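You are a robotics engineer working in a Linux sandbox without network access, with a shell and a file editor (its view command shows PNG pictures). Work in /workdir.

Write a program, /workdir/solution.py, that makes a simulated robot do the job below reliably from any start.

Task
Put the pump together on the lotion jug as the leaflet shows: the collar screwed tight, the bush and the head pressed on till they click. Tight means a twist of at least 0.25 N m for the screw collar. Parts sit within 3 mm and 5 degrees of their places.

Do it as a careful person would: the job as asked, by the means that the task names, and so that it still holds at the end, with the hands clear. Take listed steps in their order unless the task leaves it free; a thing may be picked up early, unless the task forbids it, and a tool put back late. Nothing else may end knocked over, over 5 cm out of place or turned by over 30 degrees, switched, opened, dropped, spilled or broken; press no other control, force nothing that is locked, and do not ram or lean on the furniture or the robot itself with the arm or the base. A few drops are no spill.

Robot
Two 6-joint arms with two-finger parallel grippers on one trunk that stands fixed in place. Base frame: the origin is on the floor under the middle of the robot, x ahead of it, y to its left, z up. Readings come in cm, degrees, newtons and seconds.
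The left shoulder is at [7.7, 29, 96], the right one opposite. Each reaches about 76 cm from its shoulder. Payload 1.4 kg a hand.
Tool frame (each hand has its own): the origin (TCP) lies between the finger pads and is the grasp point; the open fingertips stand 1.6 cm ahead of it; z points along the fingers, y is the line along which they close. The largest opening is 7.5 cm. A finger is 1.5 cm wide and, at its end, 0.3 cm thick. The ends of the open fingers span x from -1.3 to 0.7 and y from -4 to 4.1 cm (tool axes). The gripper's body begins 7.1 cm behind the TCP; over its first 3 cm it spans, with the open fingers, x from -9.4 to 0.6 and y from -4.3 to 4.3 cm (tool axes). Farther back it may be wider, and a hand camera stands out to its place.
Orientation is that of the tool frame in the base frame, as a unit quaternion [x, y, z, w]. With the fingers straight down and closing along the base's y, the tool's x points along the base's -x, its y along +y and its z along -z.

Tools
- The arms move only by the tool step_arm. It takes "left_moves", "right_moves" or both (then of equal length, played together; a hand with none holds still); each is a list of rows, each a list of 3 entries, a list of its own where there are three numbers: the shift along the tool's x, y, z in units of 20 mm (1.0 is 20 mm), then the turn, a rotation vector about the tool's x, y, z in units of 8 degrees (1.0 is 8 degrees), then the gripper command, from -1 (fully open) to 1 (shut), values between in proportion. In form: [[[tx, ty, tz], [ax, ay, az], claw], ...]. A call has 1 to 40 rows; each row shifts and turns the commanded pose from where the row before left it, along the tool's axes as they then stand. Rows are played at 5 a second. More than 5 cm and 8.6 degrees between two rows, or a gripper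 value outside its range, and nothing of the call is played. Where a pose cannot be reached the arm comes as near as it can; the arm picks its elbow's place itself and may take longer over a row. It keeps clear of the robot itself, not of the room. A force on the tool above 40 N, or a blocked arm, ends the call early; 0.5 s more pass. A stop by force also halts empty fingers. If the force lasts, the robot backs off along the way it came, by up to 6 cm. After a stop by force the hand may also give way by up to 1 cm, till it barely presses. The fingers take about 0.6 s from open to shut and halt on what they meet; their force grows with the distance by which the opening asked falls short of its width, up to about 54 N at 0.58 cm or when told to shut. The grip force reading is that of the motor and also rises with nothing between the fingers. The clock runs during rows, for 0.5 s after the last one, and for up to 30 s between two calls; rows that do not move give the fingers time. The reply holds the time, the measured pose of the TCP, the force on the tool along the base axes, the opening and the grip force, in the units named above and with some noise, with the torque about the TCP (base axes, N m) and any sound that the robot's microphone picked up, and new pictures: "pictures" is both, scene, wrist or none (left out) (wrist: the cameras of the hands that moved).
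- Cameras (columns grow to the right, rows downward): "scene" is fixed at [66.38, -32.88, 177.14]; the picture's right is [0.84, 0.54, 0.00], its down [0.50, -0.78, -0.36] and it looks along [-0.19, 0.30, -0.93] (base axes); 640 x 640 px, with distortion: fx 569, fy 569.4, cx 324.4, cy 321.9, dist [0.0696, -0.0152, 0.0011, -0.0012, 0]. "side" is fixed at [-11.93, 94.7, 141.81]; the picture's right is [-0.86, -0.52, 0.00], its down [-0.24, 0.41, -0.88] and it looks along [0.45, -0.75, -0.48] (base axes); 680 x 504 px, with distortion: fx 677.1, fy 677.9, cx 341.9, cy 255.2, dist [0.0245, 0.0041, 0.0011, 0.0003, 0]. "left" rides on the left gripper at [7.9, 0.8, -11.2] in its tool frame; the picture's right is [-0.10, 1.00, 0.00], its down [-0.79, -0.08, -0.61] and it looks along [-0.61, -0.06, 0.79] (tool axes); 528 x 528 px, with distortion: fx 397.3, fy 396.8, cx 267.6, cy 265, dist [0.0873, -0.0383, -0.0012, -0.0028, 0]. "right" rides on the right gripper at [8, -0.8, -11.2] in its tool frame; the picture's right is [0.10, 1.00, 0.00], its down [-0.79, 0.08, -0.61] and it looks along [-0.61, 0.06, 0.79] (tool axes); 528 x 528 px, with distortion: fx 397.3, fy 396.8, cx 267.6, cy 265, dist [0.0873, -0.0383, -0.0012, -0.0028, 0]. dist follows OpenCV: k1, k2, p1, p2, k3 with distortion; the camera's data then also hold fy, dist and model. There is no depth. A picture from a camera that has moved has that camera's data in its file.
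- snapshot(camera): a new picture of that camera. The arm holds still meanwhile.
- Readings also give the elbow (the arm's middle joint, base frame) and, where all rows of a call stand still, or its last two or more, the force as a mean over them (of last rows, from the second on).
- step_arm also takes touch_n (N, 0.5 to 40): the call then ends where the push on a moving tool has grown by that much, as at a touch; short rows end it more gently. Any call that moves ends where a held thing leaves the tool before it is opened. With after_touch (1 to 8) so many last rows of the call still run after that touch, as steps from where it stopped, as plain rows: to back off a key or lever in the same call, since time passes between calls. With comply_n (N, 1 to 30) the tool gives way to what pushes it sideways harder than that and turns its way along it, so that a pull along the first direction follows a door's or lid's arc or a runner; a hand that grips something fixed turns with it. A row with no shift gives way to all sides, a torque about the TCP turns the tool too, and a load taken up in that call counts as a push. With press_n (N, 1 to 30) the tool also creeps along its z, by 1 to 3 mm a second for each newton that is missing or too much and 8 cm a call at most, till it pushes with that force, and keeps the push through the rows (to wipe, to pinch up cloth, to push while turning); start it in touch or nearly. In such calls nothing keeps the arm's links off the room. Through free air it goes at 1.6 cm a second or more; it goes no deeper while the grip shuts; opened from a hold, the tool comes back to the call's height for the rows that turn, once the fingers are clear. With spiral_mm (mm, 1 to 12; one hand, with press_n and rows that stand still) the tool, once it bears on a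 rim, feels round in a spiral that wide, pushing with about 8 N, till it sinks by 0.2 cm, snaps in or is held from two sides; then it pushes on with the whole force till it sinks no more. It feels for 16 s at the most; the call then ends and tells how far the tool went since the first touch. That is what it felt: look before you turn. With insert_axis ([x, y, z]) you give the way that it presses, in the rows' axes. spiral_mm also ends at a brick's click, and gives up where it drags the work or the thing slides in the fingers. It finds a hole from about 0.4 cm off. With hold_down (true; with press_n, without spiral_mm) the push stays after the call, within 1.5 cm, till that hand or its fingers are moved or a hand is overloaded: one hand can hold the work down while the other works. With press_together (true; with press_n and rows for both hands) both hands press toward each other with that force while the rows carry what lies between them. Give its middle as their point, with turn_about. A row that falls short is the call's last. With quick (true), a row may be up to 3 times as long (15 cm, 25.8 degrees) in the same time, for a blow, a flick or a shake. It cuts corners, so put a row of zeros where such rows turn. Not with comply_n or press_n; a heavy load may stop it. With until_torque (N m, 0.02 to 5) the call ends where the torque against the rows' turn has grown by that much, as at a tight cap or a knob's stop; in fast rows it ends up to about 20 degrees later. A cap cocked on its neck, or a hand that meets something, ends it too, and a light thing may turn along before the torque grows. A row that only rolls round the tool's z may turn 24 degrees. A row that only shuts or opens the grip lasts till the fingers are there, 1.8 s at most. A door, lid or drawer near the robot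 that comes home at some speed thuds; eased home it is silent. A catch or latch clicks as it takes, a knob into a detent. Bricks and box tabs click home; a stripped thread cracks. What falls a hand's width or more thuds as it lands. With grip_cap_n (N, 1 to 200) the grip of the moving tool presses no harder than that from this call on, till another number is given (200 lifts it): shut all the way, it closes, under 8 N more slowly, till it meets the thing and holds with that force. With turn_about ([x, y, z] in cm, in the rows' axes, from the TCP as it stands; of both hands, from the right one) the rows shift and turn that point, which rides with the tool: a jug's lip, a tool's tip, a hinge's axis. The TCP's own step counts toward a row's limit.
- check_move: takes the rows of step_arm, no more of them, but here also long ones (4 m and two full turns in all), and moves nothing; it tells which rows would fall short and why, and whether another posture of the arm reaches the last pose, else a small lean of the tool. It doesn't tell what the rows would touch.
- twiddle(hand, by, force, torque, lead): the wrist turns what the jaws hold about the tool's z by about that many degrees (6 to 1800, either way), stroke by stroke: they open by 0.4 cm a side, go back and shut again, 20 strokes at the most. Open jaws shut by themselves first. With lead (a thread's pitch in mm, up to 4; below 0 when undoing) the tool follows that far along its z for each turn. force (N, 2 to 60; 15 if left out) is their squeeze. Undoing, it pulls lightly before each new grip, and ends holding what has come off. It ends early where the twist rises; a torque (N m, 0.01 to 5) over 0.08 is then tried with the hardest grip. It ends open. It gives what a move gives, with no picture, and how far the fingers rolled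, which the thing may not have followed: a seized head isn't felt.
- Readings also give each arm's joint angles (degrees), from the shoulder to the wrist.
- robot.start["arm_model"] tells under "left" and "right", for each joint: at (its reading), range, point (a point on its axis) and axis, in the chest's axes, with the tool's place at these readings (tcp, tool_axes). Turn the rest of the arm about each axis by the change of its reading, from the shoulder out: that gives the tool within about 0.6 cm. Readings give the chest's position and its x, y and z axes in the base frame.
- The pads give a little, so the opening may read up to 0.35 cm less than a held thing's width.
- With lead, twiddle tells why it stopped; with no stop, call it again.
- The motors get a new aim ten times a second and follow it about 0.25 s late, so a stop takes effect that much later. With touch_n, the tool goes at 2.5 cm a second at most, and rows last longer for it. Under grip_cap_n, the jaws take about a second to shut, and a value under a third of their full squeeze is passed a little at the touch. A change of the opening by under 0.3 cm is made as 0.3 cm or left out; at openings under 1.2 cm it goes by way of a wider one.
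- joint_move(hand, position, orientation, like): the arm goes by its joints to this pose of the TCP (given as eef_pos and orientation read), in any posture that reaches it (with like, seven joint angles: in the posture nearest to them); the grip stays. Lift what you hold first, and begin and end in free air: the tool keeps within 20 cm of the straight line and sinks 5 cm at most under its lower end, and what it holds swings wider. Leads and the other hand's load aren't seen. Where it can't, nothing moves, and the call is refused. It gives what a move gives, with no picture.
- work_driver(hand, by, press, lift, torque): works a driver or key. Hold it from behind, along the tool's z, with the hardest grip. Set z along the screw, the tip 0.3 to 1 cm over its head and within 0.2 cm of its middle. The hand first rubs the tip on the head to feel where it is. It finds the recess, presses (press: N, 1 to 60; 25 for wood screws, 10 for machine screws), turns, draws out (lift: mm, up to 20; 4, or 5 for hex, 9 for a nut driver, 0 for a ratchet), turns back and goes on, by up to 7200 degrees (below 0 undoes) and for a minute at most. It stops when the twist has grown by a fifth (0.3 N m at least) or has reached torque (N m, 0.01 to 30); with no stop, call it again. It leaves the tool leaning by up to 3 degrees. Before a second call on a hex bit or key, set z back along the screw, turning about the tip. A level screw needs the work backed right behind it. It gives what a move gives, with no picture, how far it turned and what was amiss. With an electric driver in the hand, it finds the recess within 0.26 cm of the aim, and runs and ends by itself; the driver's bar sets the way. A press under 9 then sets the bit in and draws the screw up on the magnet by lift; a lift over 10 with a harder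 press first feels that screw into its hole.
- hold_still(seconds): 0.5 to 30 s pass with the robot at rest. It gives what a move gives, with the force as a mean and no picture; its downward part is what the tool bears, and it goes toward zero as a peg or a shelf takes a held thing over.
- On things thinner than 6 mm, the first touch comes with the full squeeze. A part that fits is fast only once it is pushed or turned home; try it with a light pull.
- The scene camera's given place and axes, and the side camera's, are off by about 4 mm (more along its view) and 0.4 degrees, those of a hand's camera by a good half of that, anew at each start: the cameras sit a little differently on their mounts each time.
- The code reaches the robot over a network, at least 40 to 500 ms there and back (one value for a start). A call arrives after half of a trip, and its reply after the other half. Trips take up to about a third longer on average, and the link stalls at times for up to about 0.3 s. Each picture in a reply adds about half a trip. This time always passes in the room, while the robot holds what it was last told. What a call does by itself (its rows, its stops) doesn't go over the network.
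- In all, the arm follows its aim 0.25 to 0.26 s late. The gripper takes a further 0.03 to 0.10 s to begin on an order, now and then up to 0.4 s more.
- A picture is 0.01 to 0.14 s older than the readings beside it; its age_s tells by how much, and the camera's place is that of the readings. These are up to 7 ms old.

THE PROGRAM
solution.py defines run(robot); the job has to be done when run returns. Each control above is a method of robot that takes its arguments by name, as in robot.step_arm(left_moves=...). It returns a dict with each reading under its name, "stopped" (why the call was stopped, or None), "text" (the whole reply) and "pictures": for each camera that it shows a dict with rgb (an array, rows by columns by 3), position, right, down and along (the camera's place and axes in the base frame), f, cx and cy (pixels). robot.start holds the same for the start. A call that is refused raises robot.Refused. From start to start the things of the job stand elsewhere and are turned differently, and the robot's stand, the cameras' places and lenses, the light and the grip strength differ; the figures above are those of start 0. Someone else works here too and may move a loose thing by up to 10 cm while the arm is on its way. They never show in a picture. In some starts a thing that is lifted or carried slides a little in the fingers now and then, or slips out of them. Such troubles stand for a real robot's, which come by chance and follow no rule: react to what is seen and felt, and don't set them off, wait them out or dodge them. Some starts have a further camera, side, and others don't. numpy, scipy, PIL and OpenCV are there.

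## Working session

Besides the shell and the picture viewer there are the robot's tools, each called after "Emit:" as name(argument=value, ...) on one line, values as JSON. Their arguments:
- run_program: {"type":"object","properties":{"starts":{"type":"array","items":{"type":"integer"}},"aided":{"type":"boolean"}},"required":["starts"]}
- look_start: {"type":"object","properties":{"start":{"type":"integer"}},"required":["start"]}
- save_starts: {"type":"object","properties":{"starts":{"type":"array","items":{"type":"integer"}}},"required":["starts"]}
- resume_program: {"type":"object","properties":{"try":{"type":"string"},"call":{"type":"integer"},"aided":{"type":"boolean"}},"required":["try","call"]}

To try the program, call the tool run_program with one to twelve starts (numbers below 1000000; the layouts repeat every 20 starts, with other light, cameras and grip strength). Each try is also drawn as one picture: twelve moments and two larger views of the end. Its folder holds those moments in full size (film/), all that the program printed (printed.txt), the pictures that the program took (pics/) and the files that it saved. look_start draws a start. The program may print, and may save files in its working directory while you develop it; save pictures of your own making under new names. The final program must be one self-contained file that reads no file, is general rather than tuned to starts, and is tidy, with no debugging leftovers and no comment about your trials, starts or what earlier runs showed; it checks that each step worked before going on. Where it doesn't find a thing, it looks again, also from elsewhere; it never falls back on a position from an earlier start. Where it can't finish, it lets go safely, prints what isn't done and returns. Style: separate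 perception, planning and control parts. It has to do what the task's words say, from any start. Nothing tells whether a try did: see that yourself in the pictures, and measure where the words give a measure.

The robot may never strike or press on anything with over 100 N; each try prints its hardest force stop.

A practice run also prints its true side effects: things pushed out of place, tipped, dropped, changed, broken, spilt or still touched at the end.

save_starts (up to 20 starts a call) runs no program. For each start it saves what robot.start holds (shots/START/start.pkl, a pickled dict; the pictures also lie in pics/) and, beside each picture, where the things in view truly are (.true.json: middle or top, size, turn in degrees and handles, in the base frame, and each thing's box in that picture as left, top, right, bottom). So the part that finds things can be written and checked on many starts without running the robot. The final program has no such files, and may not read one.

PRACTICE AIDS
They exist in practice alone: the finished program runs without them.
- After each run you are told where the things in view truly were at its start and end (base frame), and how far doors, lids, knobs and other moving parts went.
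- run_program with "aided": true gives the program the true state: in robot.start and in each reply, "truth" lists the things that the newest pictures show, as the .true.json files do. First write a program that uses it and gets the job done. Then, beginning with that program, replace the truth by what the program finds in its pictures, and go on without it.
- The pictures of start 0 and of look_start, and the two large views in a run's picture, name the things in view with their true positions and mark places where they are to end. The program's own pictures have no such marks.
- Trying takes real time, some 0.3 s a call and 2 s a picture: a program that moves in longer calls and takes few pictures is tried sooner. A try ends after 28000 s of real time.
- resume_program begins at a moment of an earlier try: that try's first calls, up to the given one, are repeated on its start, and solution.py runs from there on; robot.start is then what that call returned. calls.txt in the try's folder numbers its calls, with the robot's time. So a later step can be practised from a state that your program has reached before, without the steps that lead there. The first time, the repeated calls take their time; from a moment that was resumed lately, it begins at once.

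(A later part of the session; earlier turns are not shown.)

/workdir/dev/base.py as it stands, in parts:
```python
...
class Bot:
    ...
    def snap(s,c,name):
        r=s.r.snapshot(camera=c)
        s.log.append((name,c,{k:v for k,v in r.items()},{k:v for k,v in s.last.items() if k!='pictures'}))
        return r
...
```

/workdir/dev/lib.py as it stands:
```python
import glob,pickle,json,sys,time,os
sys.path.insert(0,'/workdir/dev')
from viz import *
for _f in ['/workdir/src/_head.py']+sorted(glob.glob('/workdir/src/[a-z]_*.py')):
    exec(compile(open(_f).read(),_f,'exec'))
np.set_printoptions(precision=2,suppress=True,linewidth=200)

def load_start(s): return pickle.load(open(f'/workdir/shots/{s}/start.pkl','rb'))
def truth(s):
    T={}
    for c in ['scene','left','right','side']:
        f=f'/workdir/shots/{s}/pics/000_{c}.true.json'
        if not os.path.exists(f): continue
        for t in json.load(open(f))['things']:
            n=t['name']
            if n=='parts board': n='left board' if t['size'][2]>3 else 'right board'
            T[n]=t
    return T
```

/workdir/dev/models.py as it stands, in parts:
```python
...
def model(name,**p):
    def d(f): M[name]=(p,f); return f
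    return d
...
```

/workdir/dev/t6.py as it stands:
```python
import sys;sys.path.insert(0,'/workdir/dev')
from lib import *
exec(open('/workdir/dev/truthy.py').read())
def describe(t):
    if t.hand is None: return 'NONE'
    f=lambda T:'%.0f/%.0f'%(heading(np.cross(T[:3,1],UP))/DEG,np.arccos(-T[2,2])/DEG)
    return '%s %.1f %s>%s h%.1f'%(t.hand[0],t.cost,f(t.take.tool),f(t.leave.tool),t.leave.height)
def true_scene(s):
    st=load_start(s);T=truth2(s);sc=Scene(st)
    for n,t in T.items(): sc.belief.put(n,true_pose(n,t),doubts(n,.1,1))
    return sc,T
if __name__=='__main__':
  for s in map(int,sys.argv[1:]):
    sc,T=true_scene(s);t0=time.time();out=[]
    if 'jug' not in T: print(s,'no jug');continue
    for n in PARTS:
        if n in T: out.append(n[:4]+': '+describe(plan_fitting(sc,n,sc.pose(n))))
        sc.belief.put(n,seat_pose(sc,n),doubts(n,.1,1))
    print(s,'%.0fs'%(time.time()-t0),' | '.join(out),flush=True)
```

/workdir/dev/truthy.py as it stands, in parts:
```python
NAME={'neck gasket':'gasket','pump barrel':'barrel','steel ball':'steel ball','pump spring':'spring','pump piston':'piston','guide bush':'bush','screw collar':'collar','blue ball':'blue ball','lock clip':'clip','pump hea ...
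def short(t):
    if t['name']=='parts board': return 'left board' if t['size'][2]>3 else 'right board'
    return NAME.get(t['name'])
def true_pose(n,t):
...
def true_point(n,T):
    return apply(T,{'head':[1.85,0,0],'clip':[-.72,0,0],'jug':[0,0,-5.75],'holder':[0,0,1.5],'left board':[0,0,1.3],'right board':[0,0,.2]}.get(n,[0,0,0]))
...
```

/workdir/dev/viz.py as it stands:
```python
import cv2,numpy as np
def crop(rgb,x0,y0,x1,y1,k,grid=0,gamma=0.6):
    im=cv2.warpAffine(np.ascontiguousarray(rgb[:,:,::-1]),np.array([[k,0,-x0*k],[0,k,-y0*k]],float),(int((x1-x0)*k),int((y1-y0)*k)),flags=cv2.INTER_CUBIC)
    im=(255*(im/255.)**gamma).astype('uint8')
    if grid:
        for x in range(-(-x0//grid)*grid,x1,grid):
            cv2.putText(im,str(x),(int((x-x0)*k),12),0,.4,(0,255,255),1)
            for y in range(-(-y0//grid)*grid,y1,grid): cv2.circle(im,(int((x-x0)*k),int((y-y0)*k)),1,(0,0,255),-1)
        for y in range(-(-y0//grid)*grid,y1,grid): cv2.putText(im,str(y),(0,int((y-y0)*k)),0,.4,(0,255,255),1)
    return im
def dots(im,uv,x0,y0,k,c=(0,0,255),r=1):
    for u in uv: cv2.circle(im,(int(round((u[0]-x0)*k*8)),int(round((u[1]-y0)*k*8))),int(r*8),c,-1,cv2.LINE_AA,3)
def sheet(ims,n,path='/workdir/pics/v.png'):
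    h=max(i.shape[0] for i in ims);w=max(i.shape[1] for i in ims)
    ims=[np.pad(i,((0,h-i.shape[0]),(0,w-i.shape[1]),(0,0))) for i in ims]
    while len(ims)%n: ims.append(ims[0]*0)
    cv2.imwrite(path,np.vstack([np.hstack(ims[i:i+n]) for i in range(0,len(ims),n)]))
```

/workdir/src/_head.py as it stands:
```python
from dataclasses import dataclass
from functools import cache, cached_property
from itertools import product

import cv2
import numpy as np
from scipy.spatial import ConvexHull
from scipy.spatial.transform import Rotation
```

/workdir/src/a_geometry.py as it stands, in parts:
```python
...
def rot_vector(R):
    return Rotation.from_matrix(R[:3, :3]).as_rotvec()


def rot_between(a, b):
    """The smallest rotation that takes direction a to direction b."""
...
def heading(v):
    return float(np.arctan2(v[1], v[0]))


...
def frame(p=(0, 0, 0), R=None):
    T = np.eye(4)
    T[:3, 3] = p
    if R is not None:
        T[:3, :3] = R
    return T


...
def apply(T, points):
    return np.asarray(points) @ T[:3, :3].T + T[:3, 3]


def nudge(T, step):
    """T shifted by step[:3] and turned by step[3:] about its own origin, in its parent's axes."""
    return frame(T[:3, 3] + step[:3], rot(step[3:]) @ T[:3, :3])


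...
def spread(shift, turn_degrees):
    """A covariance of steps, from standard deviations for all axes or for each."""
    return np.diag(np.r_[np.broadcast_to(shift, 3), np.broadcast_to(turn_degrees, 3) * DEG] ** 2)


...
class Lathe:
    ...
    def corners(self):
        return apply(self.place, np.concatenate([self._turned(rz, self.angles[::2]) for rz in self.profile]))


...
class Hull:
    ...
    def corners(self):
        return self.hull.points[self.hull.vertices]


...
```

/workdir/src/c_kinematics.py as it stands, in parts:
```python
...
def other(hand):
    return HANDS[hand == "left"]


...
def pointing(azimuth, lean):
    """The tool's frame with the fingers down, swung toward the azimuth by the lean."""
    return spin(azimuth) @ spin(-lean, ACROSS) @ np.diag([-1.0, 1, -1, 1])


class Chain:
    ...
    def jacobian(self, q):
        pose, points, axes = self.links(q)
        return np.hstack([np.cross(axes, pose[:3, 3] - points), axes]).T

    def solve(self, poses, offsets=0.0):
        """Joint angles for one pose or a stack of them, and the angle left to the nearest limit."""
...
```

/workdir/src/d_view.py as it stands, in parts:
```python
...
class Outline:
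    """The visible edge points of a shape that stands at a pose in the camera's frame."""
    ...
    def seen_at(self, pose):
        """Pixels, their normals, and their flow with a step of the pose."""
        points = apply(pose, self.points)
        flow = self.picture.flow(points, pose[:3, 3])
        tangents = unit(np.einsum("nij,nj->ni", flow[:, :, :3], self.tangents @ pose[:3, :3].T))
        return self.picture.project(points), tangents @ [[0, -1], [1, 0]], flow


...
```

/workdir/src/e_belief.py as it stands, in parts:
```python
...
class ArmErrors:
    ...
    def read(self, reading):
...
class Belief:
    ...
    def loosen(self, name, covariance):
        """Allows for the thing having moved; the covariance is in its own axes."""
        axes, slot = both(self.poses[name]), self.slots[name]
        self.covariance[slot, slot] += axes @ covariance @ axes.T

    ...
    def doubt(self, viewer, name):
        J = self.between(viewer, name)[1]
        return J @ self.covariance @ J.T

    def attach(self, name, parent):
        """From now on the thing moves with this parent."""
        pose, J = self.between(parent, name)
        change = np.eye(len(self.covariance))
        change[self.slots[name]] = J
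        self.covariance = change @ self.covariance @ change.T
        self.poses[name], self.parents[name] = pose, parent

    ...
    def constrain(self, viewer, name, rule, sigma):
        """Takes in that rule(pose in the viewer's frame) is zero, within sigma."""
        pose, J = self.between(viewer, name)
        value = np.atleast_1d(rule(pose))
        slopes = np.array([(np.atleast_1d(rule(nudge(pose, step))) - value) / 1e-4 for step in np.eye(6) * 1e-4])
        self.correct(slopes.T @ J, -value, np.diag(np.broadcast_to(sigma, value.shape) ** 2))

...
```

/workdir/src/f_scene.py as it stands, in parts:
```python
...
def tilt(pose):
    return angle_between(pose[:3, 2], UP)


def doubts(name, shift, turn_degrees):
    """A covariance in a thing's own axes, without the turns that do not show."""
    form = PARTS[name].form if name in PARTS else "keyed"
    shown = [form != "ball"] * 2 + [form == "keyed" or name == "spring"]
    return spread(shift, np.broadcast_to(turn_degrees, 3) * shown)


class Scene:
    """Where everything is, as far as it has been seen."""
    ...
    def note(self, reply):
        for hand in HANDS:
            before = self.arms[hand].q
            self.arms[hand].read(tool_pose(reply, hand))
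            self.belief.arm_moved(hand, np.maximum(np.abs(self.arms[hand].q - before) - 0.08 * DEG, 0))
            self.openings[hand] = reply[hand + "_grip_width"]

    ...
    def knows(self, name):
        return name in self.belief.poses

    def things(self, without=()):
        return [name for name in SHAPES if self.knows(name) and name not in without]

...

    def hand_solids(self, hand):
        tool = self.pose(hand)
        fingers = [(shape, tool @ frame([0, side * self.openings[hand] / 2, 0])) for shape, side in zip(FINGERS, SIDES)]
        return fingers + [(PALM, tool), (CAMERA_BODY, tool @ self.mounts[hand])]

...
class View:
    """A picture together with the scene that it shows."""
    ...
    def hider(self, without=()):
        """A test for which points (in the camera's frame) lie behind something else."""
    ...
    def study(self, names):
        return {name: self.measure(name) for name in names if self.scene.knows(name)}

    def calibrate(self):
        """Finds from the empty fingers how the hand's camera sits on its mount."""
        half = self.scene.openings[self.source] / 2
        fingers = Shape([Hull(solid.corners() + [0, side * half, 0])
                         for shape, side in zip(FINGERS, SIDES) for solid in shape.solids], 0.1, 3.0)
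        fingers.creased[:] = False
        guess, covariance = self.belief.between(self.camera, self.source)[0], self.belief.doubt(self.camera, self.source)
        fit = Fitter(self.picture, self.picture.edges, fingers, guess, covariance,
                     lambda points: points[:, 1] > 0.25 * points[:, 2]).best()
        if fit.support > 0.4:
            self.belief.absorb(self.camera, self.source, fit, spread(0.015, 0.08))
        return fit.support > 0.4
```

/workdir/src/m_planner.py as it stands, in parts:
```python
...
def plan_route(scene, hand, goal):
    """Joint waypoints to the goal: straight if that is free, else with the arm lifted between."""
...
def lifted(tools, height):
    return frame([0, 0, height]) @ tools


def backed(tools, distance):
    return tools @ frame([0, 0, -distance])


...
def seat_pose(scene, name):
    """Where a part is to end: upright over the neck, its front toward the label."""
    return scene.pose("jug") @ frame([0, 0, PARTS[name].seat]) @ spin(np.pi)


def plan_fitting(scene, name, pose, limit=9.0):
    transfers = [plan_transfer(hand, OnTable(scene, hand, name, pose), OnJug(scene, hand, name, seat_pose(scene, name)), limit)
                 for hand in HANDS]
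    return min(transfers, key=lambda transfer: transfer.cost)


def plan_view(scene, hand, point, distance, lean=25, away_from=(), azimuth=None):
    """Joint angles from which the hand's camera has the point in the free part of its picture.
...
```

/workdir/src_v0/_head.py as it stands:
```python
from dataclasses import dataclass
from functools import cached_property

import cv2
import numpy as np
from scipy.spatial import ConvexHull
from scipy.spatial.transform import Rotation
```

```bash
cd /workdir && cat > src/p_control.py <<'EOF'
# ======================================================================================
# Control: moving an arm and working its gripper
# ======================================================================================

class Setback(Exception):
    """A move or a check has failed, and the step has to be taken up afresh."""


class Arm:
    """One arm. Its rows lead each joint by as much as friction holds that joint back."""

    DEAD_BAND = np.array([0.2, 0.35, 0.3, 0.6, 0.52, 0.65]) * DEG

    def __init__(self, robot, scene, hand):
        self.robot, self.scene, self.hand, self.model = robot, scene, hand, scene.arms[hand]
        self.lead, self.claw = np.zeros(6), -1.0

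    @property
    def tool(self):
        return self.scene.pose(self.hand)

    @property
    def opening(self):
        return self.scene.openings[self.hand]

    def still(self, count):
        return [[[0.0] * 3, [0.0] * 3, self.claw]] * count

    def play(self, rows, **options):
        for first in range(0, len(rows), 40):
            try:
                reply = self.robot.step_arm(**{self.hand + "_moves": rows[first:first + 40]}, pictures="none", **options)
            except self.robot.Refused as refusal:
                raise Setback(f"a move was refused: {refusal}") from refusal
            self.scene.note(reply)
            if reply["stopped"]:
                break
        if reply["stopped"] or "press_n" in options:
            self.lead = np.zeros(6)
        return reply

    def rows(self, waypoints):
        """Rows that take the joints through the waypoints."""
        chain, q, rows = self.model.chain, self.model.q, []
        aim = chain.pose(q + self.lead)
        for waypoint in waypoints:
            step = np.abs(chain.jacobian(q) * (waypoint - q))
            whole = gap(chain.pose(q), chain.pose(waypoint))
            count = max(np.linalg.norm(whole[:3]) / 2.5, np.linalg.norm(whole[3:]) / (5 * DEG), step[3:].max() / (4 * DEG))
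            for following in np.linspace(q, waypoint, int(count) + 2)[1:]:
                self.lead = np.clip(self.lead + 8 * (following - q), -self.DEAD_BAND, self.DEAD_BAND)
                q, before, aim = following, aim, chain.pose(following + self.lead)
                change = inv(before) @ aim
                rows.append([(change[:3, 3] / 2).tolist(), (rot_vector(change) / (8 * DEG)).tolist(), self.claw])
        return rows

    def waypoints(self, poses):
        q, room = self.model.solve(np.array([self.tool, *poses]))
        if room[1:].min() < min(room[0], 0) - 6 * DEG:
            raise Setback("a pose is out of reach")
        return q[1:] - q[0] + self.model.q

    def line(self, goal, pace):
        """Poses along a straight line to the goal, a pace apart."""
        step = gap(self.tool, goal)
        count = int(max(np.linalg.norm(step[:3]), 15 * np.linalg.norm(step[3:])) / pace) + 1
        return [nudge(self.tool, step * (k + 1) / count) for k in range(count)]

    def trace(self, poses, **options):
        """Moves through the poses, where meeting something is to be expected."""
        return self.play(self.rows(self.waypoints(poses)) + self.still(2), **options)

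    def follow(self, waypoints):
        reply = self.play(self.rows(waypoints) + self.still(2))
        if reply["stopped"]:
            raise Setback(reply["stopped"])

    def glide(self, goal, pace=0.5):
        self.follow(self.waypoints(self.line(goal, pace)))

    def travel(self, goal):
        """Goes to these joint angles by a free route."""
        if np.abs(goal - self.model.q).max() > 1.5 * DEG:
            self.follow(plan_route(self.scene, self.hand, goal))

    def go_to(self, tool):
        q, room = self.model.solve(tool)
        if room < -4 * DEG:
            raise Setback("a pose is out of reach")
        self.travel(q)

    def open(self, opening=WIDEST):
        self.claw = float(np.clip(1 - 2 * opening / WIDEST, -1, 1))
        self.play(self.still(3))

    def shut(self, squeeze):
        self.claw = 1.0
        self.play(self.still(6), grip_cap_n=squeeze)


class Cell:
    """The robot with its arms and cameras, and the scene as it knows it."""

    def __init__(self, robot):
        self.robot, self.scene = robot, Scene(robot.start)
        self.arms = {hand: Arm(robot, self.scene, hand) for hand in HANDS}

    def look(self, source):
        return View(self.scene, source, self.robot.snapshot(camera=source)["pictures"][source])

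    def park(self, hand):
        side = SIDES[HANDS.index(hand)]
        self.arms[hand].go_to(frame([28, 45 * side, 100]) @ pointing(15 * side * DEG, 10 * DEG))
EOF
cat > src/t_task.py <<'EOF'
# ======================================================================================
# The job
# ======================================================================================

def like(name, pose, reference):
    """Of the poses that leave a part the same, the one nearest to the reference."""
    part = PARTS[name]
    if part.form == "ball":
        return frame(pose[:3, 3], reference[:3, :3])
    if part.reversible and pose[:3, 2] @ reference[:3, 2] < 0:
        pose = pose @ FLIP
    if part.form == "round":
        return frame(pose[:3, 3], rot_between(reference[:3, 2], pose[:3, 2]) @ reference[:3, :3])
    return pose


def size(step):
    return float(np.linalg.norm(step))


def take(cell, name, transfer):
    scene, arm, planned = cell.scene, cell.arms[transfer.hand], cell.scene.pose(name)

    def grasp():
        return like(name, scene.pose(name), planned) @ inv(planned) @ transfer.take.tool

    def check():
        seen = cell.look(arm.hand).study([*FURNITURE, name])
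        if seen[name] is False and name != "steel ball":
            raise Setback(f"the {name} is not where it was")

    cell.park(other(arm.hand))
    arm.open(transfer.take.opening)
    arm.go_to(backed(grasp(), APPROACH))
    check()
    arm.glide(backed(grasp(), 2.5))
    check()
    arm.glide(backed(grasp(), 0.8), 0.3)
    check()
    arm.glide(grasp(), 0.2)
    check()
    log("grasp error", gap(arm.tool, grasp()) * [1, 1, 1, 57, 57, 57])
    arm.shut(PARTS[name].squeeze)
    log("opening", arm.opening)
    if not -0.6 < arm.opening - transfer.hold.width < 0.3:
        raise Setback(f"the fingers did not shut on the {name}")
    scene.belief.attach(name, arm.hand)
    scene.belief.loosen(name, doubts(name, 0.15, 3))
    scene.belief.constrain(arm.hand, name, lambda pose: pose[1, 3], 0.05)
    arm.glide(lifted(arm.tool, 2.5))
    check()


ONTO = {"gasket": "jug", "barrel": "jug", "steel ball": "barrel", "spring": "barrel", "piston": "barrel", "bush": "piston",
        "collar": "barrel", "blue ball": "piston", "clip": "piston", "head": "piston"}


def target(scene, name, height):
    pose = lifted(seat_pose(scene, name), height)
    pose[:2, 3] = apply(scene.pose(ONTO[name]), [0, 0, SHAPES[ONTO[name]].corners[:, 2].max()])[:2]
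    return pose


def fitted(scene):
    return ["jug"] + [name for name in PARTS if scene.belief.parents.get(name) == "jug"]


def post_observer(cell, name, transfer):
    scene, hand = cell.scene, other(transfer.hand)
    part = PARTS[name]
    tools = [lifted(transfer.leave.tool, height) for height in (0, part.meets + 2)]
    tools.append(backed(lifted(transfer.leave.tool, transfer.leave.height), APPROACH))
    busy = [solid for tool in tools for solid in scene.hand_solids(transfer.hand, tool, WIDEST)]
    point = apply(target(scene, name, part.meets), [0, 0, part.shape.corners[:, 2].min()])
    q = plan_view(scene, hand, point, 17, away_from=busy)
    cell.arms[hand].travel(q)
    cell.look(hand).study(["holder", *fitted(scene)])


def put_on(cell, name, transfer):
    scene, arm, part = cell.scene, cell.arms[transfer.hand], PARTS[name]

    def tool_at(height, reference=None):
        held = scene.belief.poses[name]
        reference = arm.tool if reference is None else reference
        return like(name, target(scene, name, height), reference @ held) @ inv(held)

    def watch():
        scene.belief.loosen(name, doubts(name, 0.03, 0.5))
        for hand in (arm.hand, other(arm.hand)):
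            cell.look(hand).study([name, *fitted(scene)])

    def miss():
        nose = apply(scene.pose(name), [0, 0, 0 if part.reversible or part.form == "ball" else part.shape.corners[:, 2].min()])
        return (target(scene, name, 0)[:3, 3] - nose)[:2]

    post_observer(cell, name, transfer)
    last = max(part.meets + 0.3, transfer.leave.height)
    arm.go_to(tool_at(last + 2.0, transfer.leave.tool))
    scene.belief.loosen(name, doubts(name, 0.1, 2))
    watch()
    bias = np.zeros(3)
    for attempt in range(5):
        arm.glide(frame(bias) @ tool_at(last + 1.0), 0.3)
        arm.glide(frame(bias) @ tool_at(last), 0.2)
        log("before look", miss())
        watch()
        log("miss", miss(), "tilt", tilt(like(name, scene.pose(name), np.eye(4))) / DEG, "doubt", np.sqrt(np.diag(scene.belief.doubt(ONTO[name], name))) * [1, 1, 1, 57, 57, 57])
        if size(miss()) < 0.05:
            break
        if attempt:
            bias[:2] += 0.7 * miss()
    if last > transfer.leave.height:
        reply = arm.trace(arm.line(lifted(arm.tool, tool_at(transfer.leave.height)[2, 3] - arm.tool[2, 3]), 0.2), touch_n=10)
        watch()
        log("down", reply["stopped"], miss(), scene.pose(name)[2, 3] - seat_pose(scene, name)[2, 3])
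    if name == "collar":
        return
    let_go(cell, name, arm, transfer.leave.opening)


def let_go(cell, name, arm, opening):
    scene = cell.scene
    arm.open(opening)
    scene.belief.put(name, inv(scene.pose("jug")) @ like(name, target(scene, name, 0), scene.pose(name)),
                     doubts(name, (0.12, 0.12, 0.6), (2, 2, 10)), "jug")
    scene.belief.loosen("jug", spread((0.05, 0.05, 0), (0, 0, 0.5)))
    for hand in (other(arm.hand), arm.hand):
        cell.look(hand).study(fitted(scene))
    arm.glide(backed(arm.tool, APPROACH))
    for hand in (other(arm.hand), arm.hand):
        cell.look(hand).study(fitted(scene))
    log("left", name, "at", scene.belief.poses[name][:3, 3], "tilt", tilt(scene.pose(name)) / DEG)


def fit_part(cell, name):
    transfer = plan_fitting(cell.scene, name, cell.scene.pose(name))
    log(name, describe(transfer))
    take(cell, name, transfer)
    put_on(cell, name, transfer)
EOF
python - <<'EOF'
import re
p='/workdir/src/f_scene.py';s=open(p).read()
s=s.replace('''    def hand_solids(self, hand):
        tool = self.pose(hand)
        fingers = [(shape, tool @ frame([0, side * self.openings[hand] / 2, 0])) for shape, side in zip(FINGERS, SIDES)]
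''','''    def hand_solids(self, hand, tool=None, opening=None):
        """Fingers, palm and camera, as they are or as they would be."""
        tool, opening = (self.pose(hand), self.openings[hand]) if tool is None else (tool, opening)
        fingers = [(shape, tool @ frame([0, side * opening / 2, 0])) for shape, side in zip(FINGERS, SIDES)]
''')
open(p,'w').write(s)
EOF
cat > dev/hooks.py <<'EOF'
# development hooks: logging, overlay pictures, checkpoints, truth
exec(open('/workdir/dev/truthy.py').read())
import traceback
class Dev: calls=0; pics=0; out=None; truth={}; t0=time.time(); last=None; raw=True
def log(*a):
    if Dev.out is None: Dev.out=open('log.txt','w')
    print('[%d]'%Dev.calls,*[('%.2f'%x if isinstance(x,(float,np.floating)) else x) for x in a],file=Dev.out,flush=True)
def describe(t):
    if t.hand is None: return 'NONE'
    f=lambda T:'%.0f/%.0f'%(heading(np.cross(T[:3,1],UP))/DEG,np.arccos(-T[2,2])/DEG)
    return '%s %.1f %s>%s h%.1f w%.1f'%(t.hand[0],t.cost,f(t.take.tool),f(t.leave.tool),t.leave.height,t.hold.width)
def note_truth(r):
    t=r.get('truth')
    if t is None: return
    for x in (t['things'] if isinstance(t,dict) else t):
        n=short(x)
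        if n: Dev.truth[n]=dict(x,call=Dev.calls)
class Proxy:
    def __init__(s,robot): s.r=robot;s.start=robot.start;s.Refused=robot.Refused;s.f=open('replies.txt','w');note_truth(robot.start)
    def __getattr__(s,k):
        if k.startswith('__'): raise AttributeError(k)
        fn=getattr(s.r,k)
        def call(**kw):
            r=fn(**kw);Dev.calls+=1;note_truth(r)
            if k!='snapshot':
                Dev.last=r
                print('[%d]'%Dev.calls,k,{a:(len(b) if a.endswith('moves') else b) for a,b in kw.items()},r['text'].replace('\n',' | '),file=s.f,flush=True)
                if r.get('stopped'): log('STOPPED',r['stopped'])
                for key in r:
                    if 'sound' in key or 'hear' in key: log('SOUND',r[key])
            return r
        return call
_fit=View.fit
def _dev_fit(self,name,guess=None,covariance=None):
    f=_fit(self,name,guess,covariance)
    if guess is None: self.fits.append((name,f))
    return f
View.fit=_dev_fit
_init=View.__init__
def _dev_init(self,scene,source,data):
    _init(self,scene,source,data);self.fits=[];self.call=Dev.calls
View.__init__=_dev_init
_study=View.study
def _dev_study(self,names):
    self.fits=[];r=_study(self,names);dots_={};txt=[]
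    for n,f in self.fits:
        if f.count<8: continue
        txt.append('%s%s %.2f/%.0f/%d'%(n,'' if r.get(n) else ('?' if r.get(n) is None else '!'),f.support,f.surprise,f.count))
        o=Outline(self.picture,SHAPES[n],f.pose,self.hider([n]));dots_[n]=(r.get(n),o.seen_at(f.pose)[0].astype('f4')) if len(o) else (None,np.zeros((0,2)))
    log('  look',self.source,', '.join(txt))
    os.makedirs('v',exist_ok=True);pickle.dump((self.source,dots_),open('v/%d.pkl'%self.call,'wb'))
    cv2.imwrite('v/%d.jpg'%self.call,self.picture.rgb[:,:,::-1],[1,95])
    return r
View.study=_dev_study
def truth_report(cell,names):
    for n in names:
        t=Dev.truth.get(n)
        if t and cell.scene.knows(n): log('   TRUTH',n,t['centre'],'tilt',t['tilt'],'yaw',t['yaw'],'@',t['call'],'belief-true',true_point(n,cell.scene.pose(n))-t['centre'])
def checkpoint(cell,tag):
    b=cell.scene.belief
    st=dict(calls=Dev.calls,scene={k:v for k,v in cell.scene.__dict__.items() if k not in('belief','arms')},poses=b.poses,parents=b.parents,slots=b.slots,cov=b.covariance,
            arms={h:(a.values,a.reading) for h,a in b.arms.items()},ctl={h:(a.lead,a.claw) for h,a in cell.arms.items()},truth=Dev.truth,start=Dev.start,tag=tag)
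    os.makedirs('ck',exist_ok=True);pickle.dump(st,open('ck/%d.pkl'%Dev.calls,'wb'));log('CHECKPOINT',tag,Dev.calls,'real %.0f cpu %.0f'%(time.time()-Dev.t0,time.process_time()))
def restore(robot,path):
    st=pickle.load(open(path,'rb'));Dev.start=st['start'];px=Proxy(robot);px.start=st['start'];cell=Cell(px);b=cell.scene.belief
    cell.scene.__dict__.update(st['scene']);b.poses,b.parents,b.slots,b.covariance=st['poses'],st['parents'],st['slots'],st['cov']
    for h in HANDS:
        b.arms[h].values=st['arms'][h][0];b.arms[h].read(st['arms'][h][1]);cell.arms[h].lead,cell.arms[h].claw=st['ctl'][h]
    Dev.calls=st['calls'];Dev.truth=st['truth'];return cell
def begin(robot):
    Dev.start={k:v for k,v in robot.start.items() if k!='truth'};return Cell(Proxy(robot))
def truth_survey(cell):
    B=cell.scene.belief
    for h in HANDS: cell.park(h)
    for h in HANDS: log('calibrate',h,cell.look(h).calibrate())
    v=cell.look('scene')
    for n,t in Dev.truth.items():
        C=doubts(n,(.1,.1,.01),(.01,.01,0.1 if n=='holder' else 1 if n!='spring' else 100)) if not t['tilt'] else doubts(n,.3,5 if n!='spring' else (5,5,100))
        B.put(n,true_pose(n,t),C)
    v.study(list(FURNITURE))
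    for h in HANDS:
        for p in (apply(cell.scene.pose('jug'),[0,0,-2]),cell.scene.pose(h+' board')[:3,3]):
            cell.arms[h].travel(plan_view(cell.scene,h,p,26,lean=15))
            cell.look(h).study(cell.scene.things())
        cell.park(h)
EOF
cat > dev/show.py <<'EOF'
# usage: show.py RUN [-k scale] [-b x0,y0,x1,y1] [-n cols] [-raw] calls...
import sys,glob,pickle;sys.path.insert(0,'/workdir/dev')
from viz import *
a=sys.argv[1:];run=glob.glob('/workdir/runs/*%s'%a.pop(0))[0] if not a[0].startswith('/') else a.pop(0)
k=1.3;b=(130,40,410,330);n=3;raw=False;ims=[]
while a:
    x=a.pop(0)
    if x=='-k': k=float(a.pop(0))
    elif x=='-b': b=tuple(map(int,a.pop(0).split(',')))
    elif x=='-n': n=int(a.pop(0))
    elif x=='-raw': raw=True
    elif x=='-dots': raw=False
    else:
        im=crop(cv2.imread(f'{run}/v/{x}.jpg')[:,:,::-1],*b,k);src,d=pickle.load(open(f'{run}/v/{x}.pkl','rb'))
        if not raw:
            for nm,(ok,uv) in d.items(): dots(im,uv,b[0],b[1],k,(0,255,0) if ok else (0,255,255) if ok is None else (0,0,255),0.5)
        cv2.putText(im,x+' '+src,(2,12),0,.45,(255,255,255),1);ims.append(im)
sheet(ims,min(n,len(ims)))
EOF
cat > solution.py <<'EOF'
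exec(open('/workdir/dev/lib.py').read());exec(compile(open('/workdir/dev/hooks.py').read(),'hooks','exec'))
def run(robot):
    try:
        cell=begin(robot);truth_survey(cell);checkpoint(cell,'survey')
        for n in ['gasket','barrel','steel ball','spring','piston']:
            fit_part(cell,n);truth_report(cell,fitted(cell.scene));checkpoint(cell,n)
    except Exception: log(traceback.format_exc())
EOF
OMP_NUM_THREADS=1 python -c "exec(open('solution.py').read())"; OMP_NUM_THREADS=1 python dev/t6.py 0 6 13
```

```text
0 6s gask: l 1.0 -10/20>-40/20 h0.6 | barr: l 5.1 2/21>-0/90 h3.4 | stee: l 0.3 10/0>-40/30 h7.9 | spri: l 0.5 10/30>-40/30 h4.8 | pist: l 0.2 0/30>-40/30 h0.2 | bush: r 0.4 10/20>30/20 h0.7 | coll: r 0.5 10/20>30/20 h1.0 | blue: r 0.9 -10/0>30/20 h2.4 | clip: NONE | head: r 0.2 -33/20>0/20 h0.3
6 6s gask: l 1.1 0/20>-40/20 h0.6 | barr: l 2.7 15/4>-40/80 h3.4 | stee: l 0.4 50/0>-40/20 h7.9 | spri: l 0.4 0/20>-40/20 h4.8 | pist: l 0.1 -10/20>-40/20 h0.2 | bush: r 0.6 20/20>40/20 h0.7 | coll: r 0.5 10/10>40/10 h1.0 | blue: r 0.9 -20/0>40/20 h2.4 | clip: r 1.1 -93/20>30/20 h0.1 | head: r 0.2 2/20>0/20 h0.3
13 4s gask: l 0.8 -10/10>-30/10 h0.6 | barr: l 3.2 34/11>-20/80 h3.4 | stee: l 0.3 10/0>-30/20 h7.9 | spri: l 0.4 10/10>-30/10 h4.8 | pist: l 0.1 0/10>-30/10 h0.2 | bush: l 0.5 -50/30>-30/30 h0.7 | coll: r 0.5 20/20>40/20 h1.0 | blue: r 1.0 -40/0>40/30 h2.4 | clip: r 1.0 -39/30>30/30 h0.1 | head: r 1.4 -46/20>165/20 h0.3
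```

Emit:
run_program(starts=[6], aided=true)

```text
start 6: the program ran to its end; ended at 56 s after 25 calls; force stops 0; side effects: pump left board is still touched; picture: runs/009_start6/film.png
truly, at the start (base frame, cm): neck gasket middle [36.0, 24.0, 75.7], turned -97.0 degrees; pump barrel middle [44.1, 28.6, 76.5], turned 105.0 degrees; steel ball middle [54.5, 27.8, 75.5], turned 71.0 degrees; pump spring middle [36.0, 29.4, 77.0], turned -79.0 degrees; pump piston middle [52.3, 18.9, 78.3], turned -106.0 degrees; blue ball middle [37.2, -40.5, 75.4], turned -159.0 degrees; lock clip middle [46.2, -31.6, 75.8], turned 147.0 degrees; guide bush middle [40.6, -20.0, 75.3], turned 119.0 degrees; screw collar middle [50.0, -19.8, 75.8], turned -69.0 degrees; pump head middle [54.7, -28.1, 76.2], turned -88.0 degrees; lotion jug middle [42.5, -3.0, 80.9], turned -90.0 degrees; jug holder middle [42.5, -3.0, 75.5], turned -90.0 degrees; parts board middle [48.3, -33.3, 75.0], turned -86.0 degrees; parts board middle [43.8, 30.1, 76.1], turned -97.0 degrees
truly, at the end (base frame, cm): neck gasket middle [35.9, 23.9, 75.7], turned -100.0 degrees; pump barrel middle [44.2, 28.1, 76.5], turned 105.0 degrees; steel ball middle [54.5, 27.8, 75.5], turned 71.0 degrees; pump spring middle [36.0, 29.5, 77.0], turned -79.0 degrees; pump piston middle [52.3, 18.9, 78.3], turned -106.0 degrees; blue ball middle [37.2, -40.5, 75.4], turned -159.0 degrees; lock clip middle [46.2, -31.6, 75.8], turned 147.0 degrees; guide bush middle [40.6, -20.0, 75.3], turned 119.0 degrees; screw collar middle [50.0, -19.8, 75.8], turned -69.0 degrees; pump head middle [54.7, -28.1, 76.2], turned -88.0 degrees; parts board middle [43.8, 30.1, 76.1], turned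 -97.0 degrees; jug holder middle [42.5, -3.0, 75.5], turned -90.0 degrees; lotion jug middle [42.5, -3.0, 80.9], turned -90.0 degrees; parts board middle [48.3, -33.3, 75.0], turned -86.0 degrees
```

```bash
cd /workdir/runs/009_start6 && cat log.txt; tail -3 replies.txt; tail -5 calls.txt
```

```text
[3] calibrate left True
[4] calibrate right True
[5]   look scene holder 0.93/1/248, left board 0.80/6/320, right board 0.87/10/320, jug 0.93/1/310
[7]   look left holder 0.85/1/206, right board 0.90/3/320, jug 0.84/2/320, bush 0.64/11/185, collar 0.84/12/296, blue ball 0.99/0/19, clip 0.71/1/42, head 0.85/1/133
[9]   look left left board 0.84/4/320, gasket 0.82/2/225, barrel 0.87/0/320, steel ball 0.75/0/40, spring 0.78/2/320, piston 0.62/0/119
[12]   look right holder 0.79/1/178, left board 0.89/1/292, jug 0.77/2/320, gasket 0.84/2/75, barrel 0.61/0/172, piston 0.59/0/107, collar 0.69/0/63
[14]   look right right board 0.88/8/262, collar 0.67/0/320, clip 0.85/1/271, head 0.81/6/219
[15] CHECKPOINT survey 15 real 16 cpu 2
[15] gasket l 0.8 -0/10>-40/10 h0.6 w4.4
[18]   look left holder 0.90/1/36, left board 0.69/3/320, gasket 0.89/3/320
[20]   look left holder 0.92/0/16, left board 0.66/3/287, gasket 0.88/2/320
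[22]   look left left board 0.58/5/275, gasket 0.88/1/320
[24]   look left left board 0.60/5/263, gasket 0.84/4/320
[24] grasp error [-0.45  0.05 -0.16 -0.08  0.65 -0.21]
[25] opening 3.38
[25] Traceback (most recent call last):
  File "solution.py", line 6, in run
    fit_part(cell,n);truth_report(cell,fitted(cell.scene));checkpoint(cell,n)
    ~~~~~~~~^^^^^^^^
  File "/workdir/src/t_task.py", line 139, in fit_part
    take(cell, name, transfer)
    ~~~~^^^^^^^^^^^^^^^^^^^^^^
  File "/workdir/src/t_task.py", line 46, in take
    raise Setback(f"the fingers did not shut on the {name}")
<run_path>.Setback: the fingers did not shut on the gasket

[21] step_arm {'left_moves': 8, 'pictures': 'none'} time: 48.6 | left_eef_pos: [35.58, 23.86, 77.59] | left_orientation: [0.0, 0.996, -0.018, 0.091] | left_force: [-0.7, 0.4, 1.2] | left_mean force: [-0.94, 0.39, 1.21] | left_ft_torque: [-0.02, 0.03, 0.03] | left_grip_width: 5.91 | left_grasp_force: 0.1 | left_joint angles: [10.2, 23.6, 0.0, 126.3, 19.4, 89.8, 10.2] | left_elbow: [18.41, 27.79, 120.21] | right_eef_pos: [28.25, -44.82, 100.3] | right_orientation: [0.114, 0.989, -0.006, 0.096] | right_force: [0.9, -0.4, -0.4] | right_mean force: [0.71, -0.19, -0.3] | right_ft_torque: [-0.01, -0.02, -0.05] | right_grip_width: 7.5 | right_grasp_force: 0.0 | right_joint angles: [-33.1, -1.2, 0.0, 99.6, 71.5, 85.8, -19.5] | right_elbow: [7.2, -30.78, 122.4] | left joints allow a turn about the tool's z of: [130.0, -110.0] | chest position: [0.0, 0.0, 96.0] | chest axes: [[1.0, 0.0, 0.0], [0.0, 1.0, 0.0], [0.0, 0.0, 1.0]]
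[23] step_arm {'left_moves': 6, 'pictures': 'none'} time: 51.1 | left_eef_pos: [36.32, 23.8, 77.01] | left_orientation: [-0.004, 0.995, -0.016, 0.098] | left_force: [-1.3, 0.5, 2.6] | left_mean force: [-1.67, 0.85, 1.05] | left_ft_torque: [-0.01, 0.02, -0.03] | left_grip_width: 5.91 | left_grasp_force: 0.2 | left_joint angles: [10.1, 25.2, 0.0, 125.6, 17.9, 90.2, 10.5] | left_elbow: [19.0, 27.7, 119.9] | right_eef_pos: [28.25, -44.81, 100.3] | right_orientation: [0.114, 0.989, -0.006, 0.096] | right_force: [0.7, 0.1, 0.0] | right_mean force: [0.34, -0.26, 0.15] | right_ft_torque: [-0.02, 0.02, -0.05] | right_grip_width: 7.5 | right_grasp_force: 0.0 | right_joint angles: [-33.1, -1.2, 0.0, 99.6, 71.5, 85.8, -19.6] | right_elbow: [7.2, -30.78, 122.4] | left joints allow a turn about the tool's z of: [130.0, -110.0] | chest position: [0.0, 0.0, 96.0] | chest axes: [[1.0, 0.0, 0.0], [0.0, 1.0, 0.0], [0.0, 0.0, 1.0]]
[25] step_arm {'left_moves': 6, 'pictures': 'none', 'grip_cap_n': 6.0} time: 55.5 | left_eef_pos: [36.45, 23.79, 76.95] | left_orientation: [-0.004, 0.995, -0.016, 0.098] | left_force: [-2.0, 1.2, 1.6] | left_mean force: [-2.37, 0.64, 1.74] | left_ft_torque: [0.0, -0.07, -0.08] | left_grip_width: 3.38 | left_grasp_force: 9.0 | left_joint angles: [10.2, 25.5, 0.0, 125.3, 17.8, 90.3, 10.6] | left_elbow: [19.21, 27.6, 119.81] | right_eef_pos: [28.25, -44.81, 100.31] | right_orientation: [0.114, 0.989, -0.006, 0.096] | right_force: [1.5, -0.1, -0.5] | right_mean force: [0.55, -0.21, -0.32] | right_ft_torque: [-0.02, 0.0, -0.03] | right_grip_width: 7.5 | right_grasp_force: 0.0 | right_joint angles: [-33.1, -1.2, 0.0, 99.6, 71.5, 85.8, -19.6] | right_elbow: [7.2, -30.78, 122.4] | left joints allow a turn about the tool's z of: [130.0, -110.0] | chest position: [0.0, 0.0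, 96.0] | chest axes: [[1.0, 0.0, 0.0], [0.0, 1.0, 0.0], [0.0, 0.0, 1.0]]
21 48.6 s step_arm
22 48.9 s snapshot
23 51.1 s step_arm
24 51.4 s snapshot
25 55.5 s step_arm
```

```bash
cd /workdir && python dev/show.py 009_start6 -n 4 -k 1.0 18 20 22 24 && ls runs/009_start6/film
```

```text
00_0s.png
01_7s.png
02_8s.png
03_14s.png
04_22s.png
05_28s.png
06_28s.png
07_35s.png
08_43s.png
09_49s.png
10_55s.png
11_56s.png
```

View /workdir/pics/v.png

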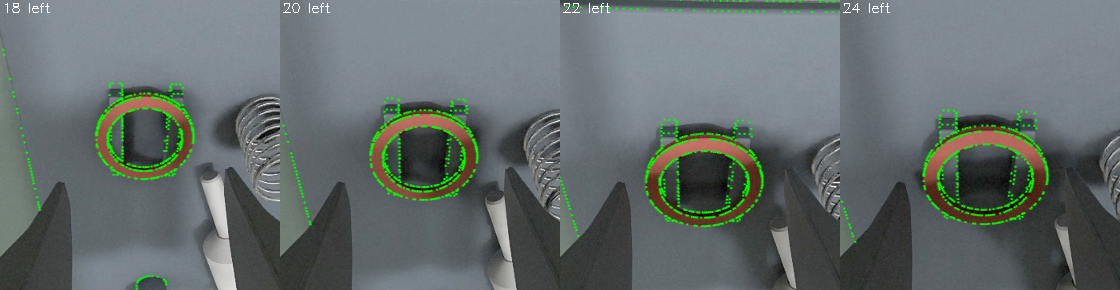

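```bash
cd /workdir && python -c "
import cv2
a=cv2.imread('runs/009_start6/film.png');print(a.shape);b=cv2.imread('runs/009_start6/film/11_56s.png');print(b.shape)
cv2.imwrite('pics/v.png',cv2.resize(a,None,fx=.6,fy=.6,interpolation=cv2.INTER_AREA))"; ls runs/009_start6 runs/009_start6/pics | head -30
```

```text
(1000, 1280, 3)
(400, 640, 3)
runs/009_start6:
calls.txt
ck
film
film.png
log.txt
pics
printed.txt
replies.txt
solution.py
v

runs/009_start6/pics:
000_left.json
000_left.png
000_right.json
000_right.png
000_scene.json
000_scene.png
000_side.json
000_side.png
004_left.json
004_left.png
005_right.json
005_right.png
006_scene.json
006_scene.png
009_left.json
009_left.png
011_left.json
```

View /workdir/pics/v.png

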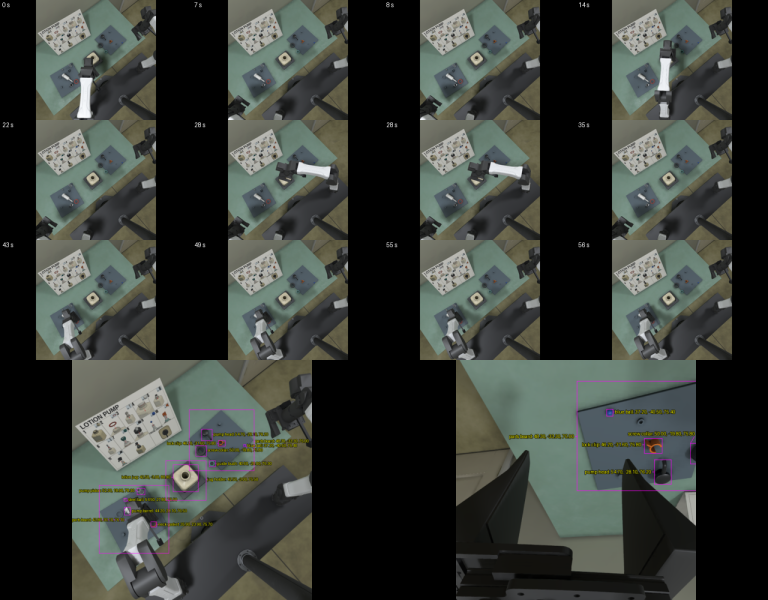

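```bash
cd /workdir && cat >> dev/hooks.py <<'EOF'
_rows=Arm.rows
def _dev_rows(self,w):
    self.dev_goal=(self.model.q.copy(),np.array(w[-1]),self.lead.copy());return _rows(self,w)
Arm.rows=_dev_rows
_play=Arm.play
def _dev_play(self,rows,**o):
    g=self.__dict__.pop('dev_goal',None);r=_play(self,rows,**o)
    if g is not None:
        c=self.model.chain;e=gap(c.pose(g[1]),c.pose(self.model.q))
        if Dev.raw: log('  move',self.hand[0],len(rows),'dq',(g[1]-g[0])/DEG,'err',(self.model.q-g[1])/DEG,'xyz',e[:3],'F',np.array(r[self.hand+'_force']))
        with open('moves.pkl','ab') as f: pickle.dump((Dev.calls,self.hand,g,self.lead.copy(),self.model.q.copy(),rows,o,r['stopped']),f)
    return r
Arm.play=_dev_play
EOF
cat > solution.py <<'EOF'
exec(open('/workdir/dev/lib.py').read());exec(compile(open('/workdir/dev/hooks.py').read(),'hooks','exec'))
def run(robot):
    try:
        cell=begin(robot);truth_survey(cell);checkpoint(cell,'survey')
        def shut(self,sq):
            for w in (4.7,4.4,4.1,3.8):
                self.open(w);log('open',w,self.opening,Dev.last[self.hand+'_grasp_force']);cell.look(self.hand).study(['gasket'])
            self.glide(lifted(self.tool,2));cell.look(self.hand).study(['gasket']);log(self.opening,Dev.truth['gasket'])
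            raise Exception('end')
        Arm.shut=shut
        fit_part(cell,'gasket')
    except Exception: log(traceback.format_exc())
EOF
```

```text
(no output)
```

Emit:
run_program(starts=[0], aided=true)

```text
start 0: the program ran to its end; ended at 44 s after 24 calls; force stops 0; side effects: none; picture: runs/010_start0/film.png
truly, at the start (base frame, cm): neck gasket middle [40.5, 14.1, 75.7], turned -87.0 degrees; pump barrel middle [53.3, 12.4, 76.5], turned 94.0 degrees; steel ball middle [49.6, 34.1, 75.5], turned -85.0 degrees; pump spring middle [34.6, 32.7, 77.0], turned -92.0 degrees; pump piston middle [44.9, 29.1, 78.3], turned 63.0 degrees; blue ball middle [36.7, -37.3, 75.4], turned -35.0 degrees; lock clip middle [62.8, -36.6, 75.0], turned 19.0 degrees; guide bush middle [47.0, -24.0, 75.7], turned 98.0 degrees; screw collar middle [53.6, -18.5, 75.9], turned 55.0 degrees; pump head middle [43.3, -40.1, 76.2], turned -123.0 degrees; parts board middle [47.0, 21.5, 76.1], turned -87.0 degrees; lotion jug middle [47.5, -3.0, 80.9], turned -90.0 degrees; jug holder middle [47.5, -3.0, 75.5], turned -90.0 degrees; parts board middle [45.4, -29.6, 75.0], turned -83.0 degrees
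truly, at the end (base frame, cm): neck gasket middle [40.5, 14.1, 75.7], turned -87.0 degrees; pump barrel middle [53.3, 12.4, 76.5], turned 94.0 degrees; steel ball middle [49.6, 34.1, 75.5], turned -85.0 degrees; pump spring middle [34.6, 32.7, 77.0], turned -92.0 degrees; pump piston middle [44.9, 29.1, 78.3], turned 63.0 degrees; blue ball middle [36.7, -37.3, 75.4], turned -35.0 degrees; lock clip middle [62.8, -36.6, 75.0], turned 19.0 degrees; guide bush middle [47.0, -24.0, 75.7], turned 98.0 degrees; screw collar middle [53.6, -18.5, 75.9], turned 55.0 degrees; pump head middle [43.3, -40.1, 76.2], turned -123.0 degrees; parts board middle [47.0, 21.5, 76.1], turned -87.0 degrees; jug holder middle [47.5, -3.0, 75.5], turned -90.0 degrees; lotion jug middle [47.5, -3.0, 80.9], turned -90.0 degrees; parts board middle [45.4, -29.6, 75.0], turned -83.0 degrees; leaflet middle [84.5, 3.0, 87.3], turned -83.0 degrees
```

```bash
cd /workdir/runs/010_start0 && head -50 log.txt | cut -c1-220
```

```text
[1]   move l 18 dq [-62.12 -13.53  15.77 -11.66  -3.   -46.49] err [-0.35 -0.35  0.66 -0.49 -0.42 -0.51] xyz [-0.1   0.03 -0.14] F [3.2 1.1 1. ]
[2]   move r 6 dq [ -2.92  -5.31   5.87 -10.6   -2.9   11.68] err [-0.19 -0.24  0.14 -0.01 -0.3   0.12] xyz [-0.05  0.05  0.04] F [-0.4  0.8 -0.4]
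[3] calibrate left True
[4] calibrate right True
[5]   look scene holder 0.80/3/261, left board 0.67/1/320, right board 0.77/1/320, jug 0.86/1/319
[6]   move l 21 dq [ 71.34  39.63 -44.12  -5.9    2.33  18.06] err [ 0.02  1.31 -1.77  0.55 -0.04  0.18] xyz [ 0.29 -0.27 -0.19] F [ 1.8 -0.8  0.2]
[7]   look left holder 0.91/1/166, left board 0.91/0/60, right board 0.81/2/320, jug 0.77/3/320, bush 0.91/0/176, collar 0.80/1/233, clip? 0.91/1/16, head 0.91/1/87
[8]   move l 12 dq [-26.4  -18.8   49.75 -26.59   0.87  -0.28] err [-0.39 -1.06  0.84  0.32  0.18 -0.62] xyz [-0.38  0.43  0.26] F [ 3.1 -0.9  0.2]
[9]   look left holder 0.92/2/148, left board 0.77/5/320, jug 0.90/1/58, gasket 0.82/3/320, barrel 0.77/0/294, steel ball 0.49/1/54, piston 0.84/2/320
[10]   move l 14 dq [-44.58 -22.03  -3.99  31.38  -2.81 -17.74] err [ 0.1   0.12 -0.2   0.28 -0.19  0.25] xyz [ 0.03 -0.12  0.03] F [ 0.2 -0.3 -1. ]
[11]   move r 20 dq [ 65.62  38.84 -44.17   0.03   2.21  17.15] err [ 0.47  0.13  0.44 -0.78  0.12  0.09] xyz [-0.04  0.39 -0.28] F [-3.4 -3.6 -1.1]
[12]   look right holder 0.90/4/184, left board 0.74/1/320, right board 0.80/1/44, jug 0.79/3/320, gasket 0.78/4/218, barrel 0.77/0/287, steel ball! 0.19/0/28, piston! 0.44/0/58, collar 0.59/2/147
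[13]   move r 14 dq [-33.25 -21.49  54.15 -33.19  -0.94  -0.85] err [-0.5  -0.38 -0.17  1.33 -0.17 -0.38] xyz [-0.41 -0.28  0.24] F [ 3.6 -0.4  0.2]
[14]   look right holder 0.88/3/66, right board 0.89/4/280, bush 0.78/0/291, collar 0.72/2/116, clip 0.83/0/142, head 0.75/1/283
[15]   move r 12 dq [-33.39 -17.66 -10.13  32.13  -2.9  -17.86] err [ 0.31 -0.15 -0.04 -0.05  0.04  0.28] xyz [0.1  0.12 0.08] F [ 0.3 -0.1 -2.2]
[15] CHECKPOINT survey 15 real 14 cpu 2
[15] gasket l 1.0 -10/20>-40/20 h0.6 w4.4
[17]   move l 18 dq [ 59.58  22.94  18.45 -51.14   8.16  33.76] err [-0.13  0.64  0.5  -0.81  0.04  0.05] xyz [-0.11  0.16 -0.54] F [0.  0.8 1.7]
[18]   look left holder 0.62/4/143, left board 0.71/3/320, gasket 0.88/4/320
[19]   move l 7 dq [-0.34  4.04 -0.57 -3.75 -0.17 -0.56] err [-0.4   0.57 -1.15  0.68 -0.37 -0.61] xyz [0.4  0.03 0.07] F [-2.6  0.3  1. ]
[20]   look left holder 0.61/1/118, left board 0.62/1/320, gasket 0.87/3/320
[21]   move l 8 dq [-0.03  2.67  0.7  -3.59  0.12  0.25] err [-0.06 -0.28  0.82 -0.49 -0.08  0.25] xyz [-0.26  0.12 -0.11] F [ 0.3 -1.2  1.3]
[22]   look left holder 0.65/1/84, left board 0.60/6/320, gasket 0.84/2/320
[23]   move l 7 dq [-0.13  1.74 -0.87 -0.97 -0.07 -0.5 ] err [ 0.19  0.06 -0.08 -0.44 -0.03  0.06] xyz [ 0.15 -0.22  0.03] F [-2.3  1.   0.9]
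[24]   look left holder 0.56/1/79, left board! 0.36/4/320, gasket! 0.77/30/320
[24] Traceback (most recent call last):
  File "solution.py", line 11, in run
    fit_part(cell,'gasket')
    ~~~~~~~~^^^^^^^^^^^^^^^
  File "/workdir/src/t_task.py", line 139, in fit_part
    take(cell, name, transfer)
    ~~~~^^^^^^^^^^^^^^^^^^^^^^
  File "/workdir/src/t_task.py", line 41, in take
    check()
    ~~~~~^^
  File "/workdir/src/t_task.py", line 30, in check
    raise Setback(f"the {name} is not where it was")
<run_path>.Setback: the gasket is not where it was
```

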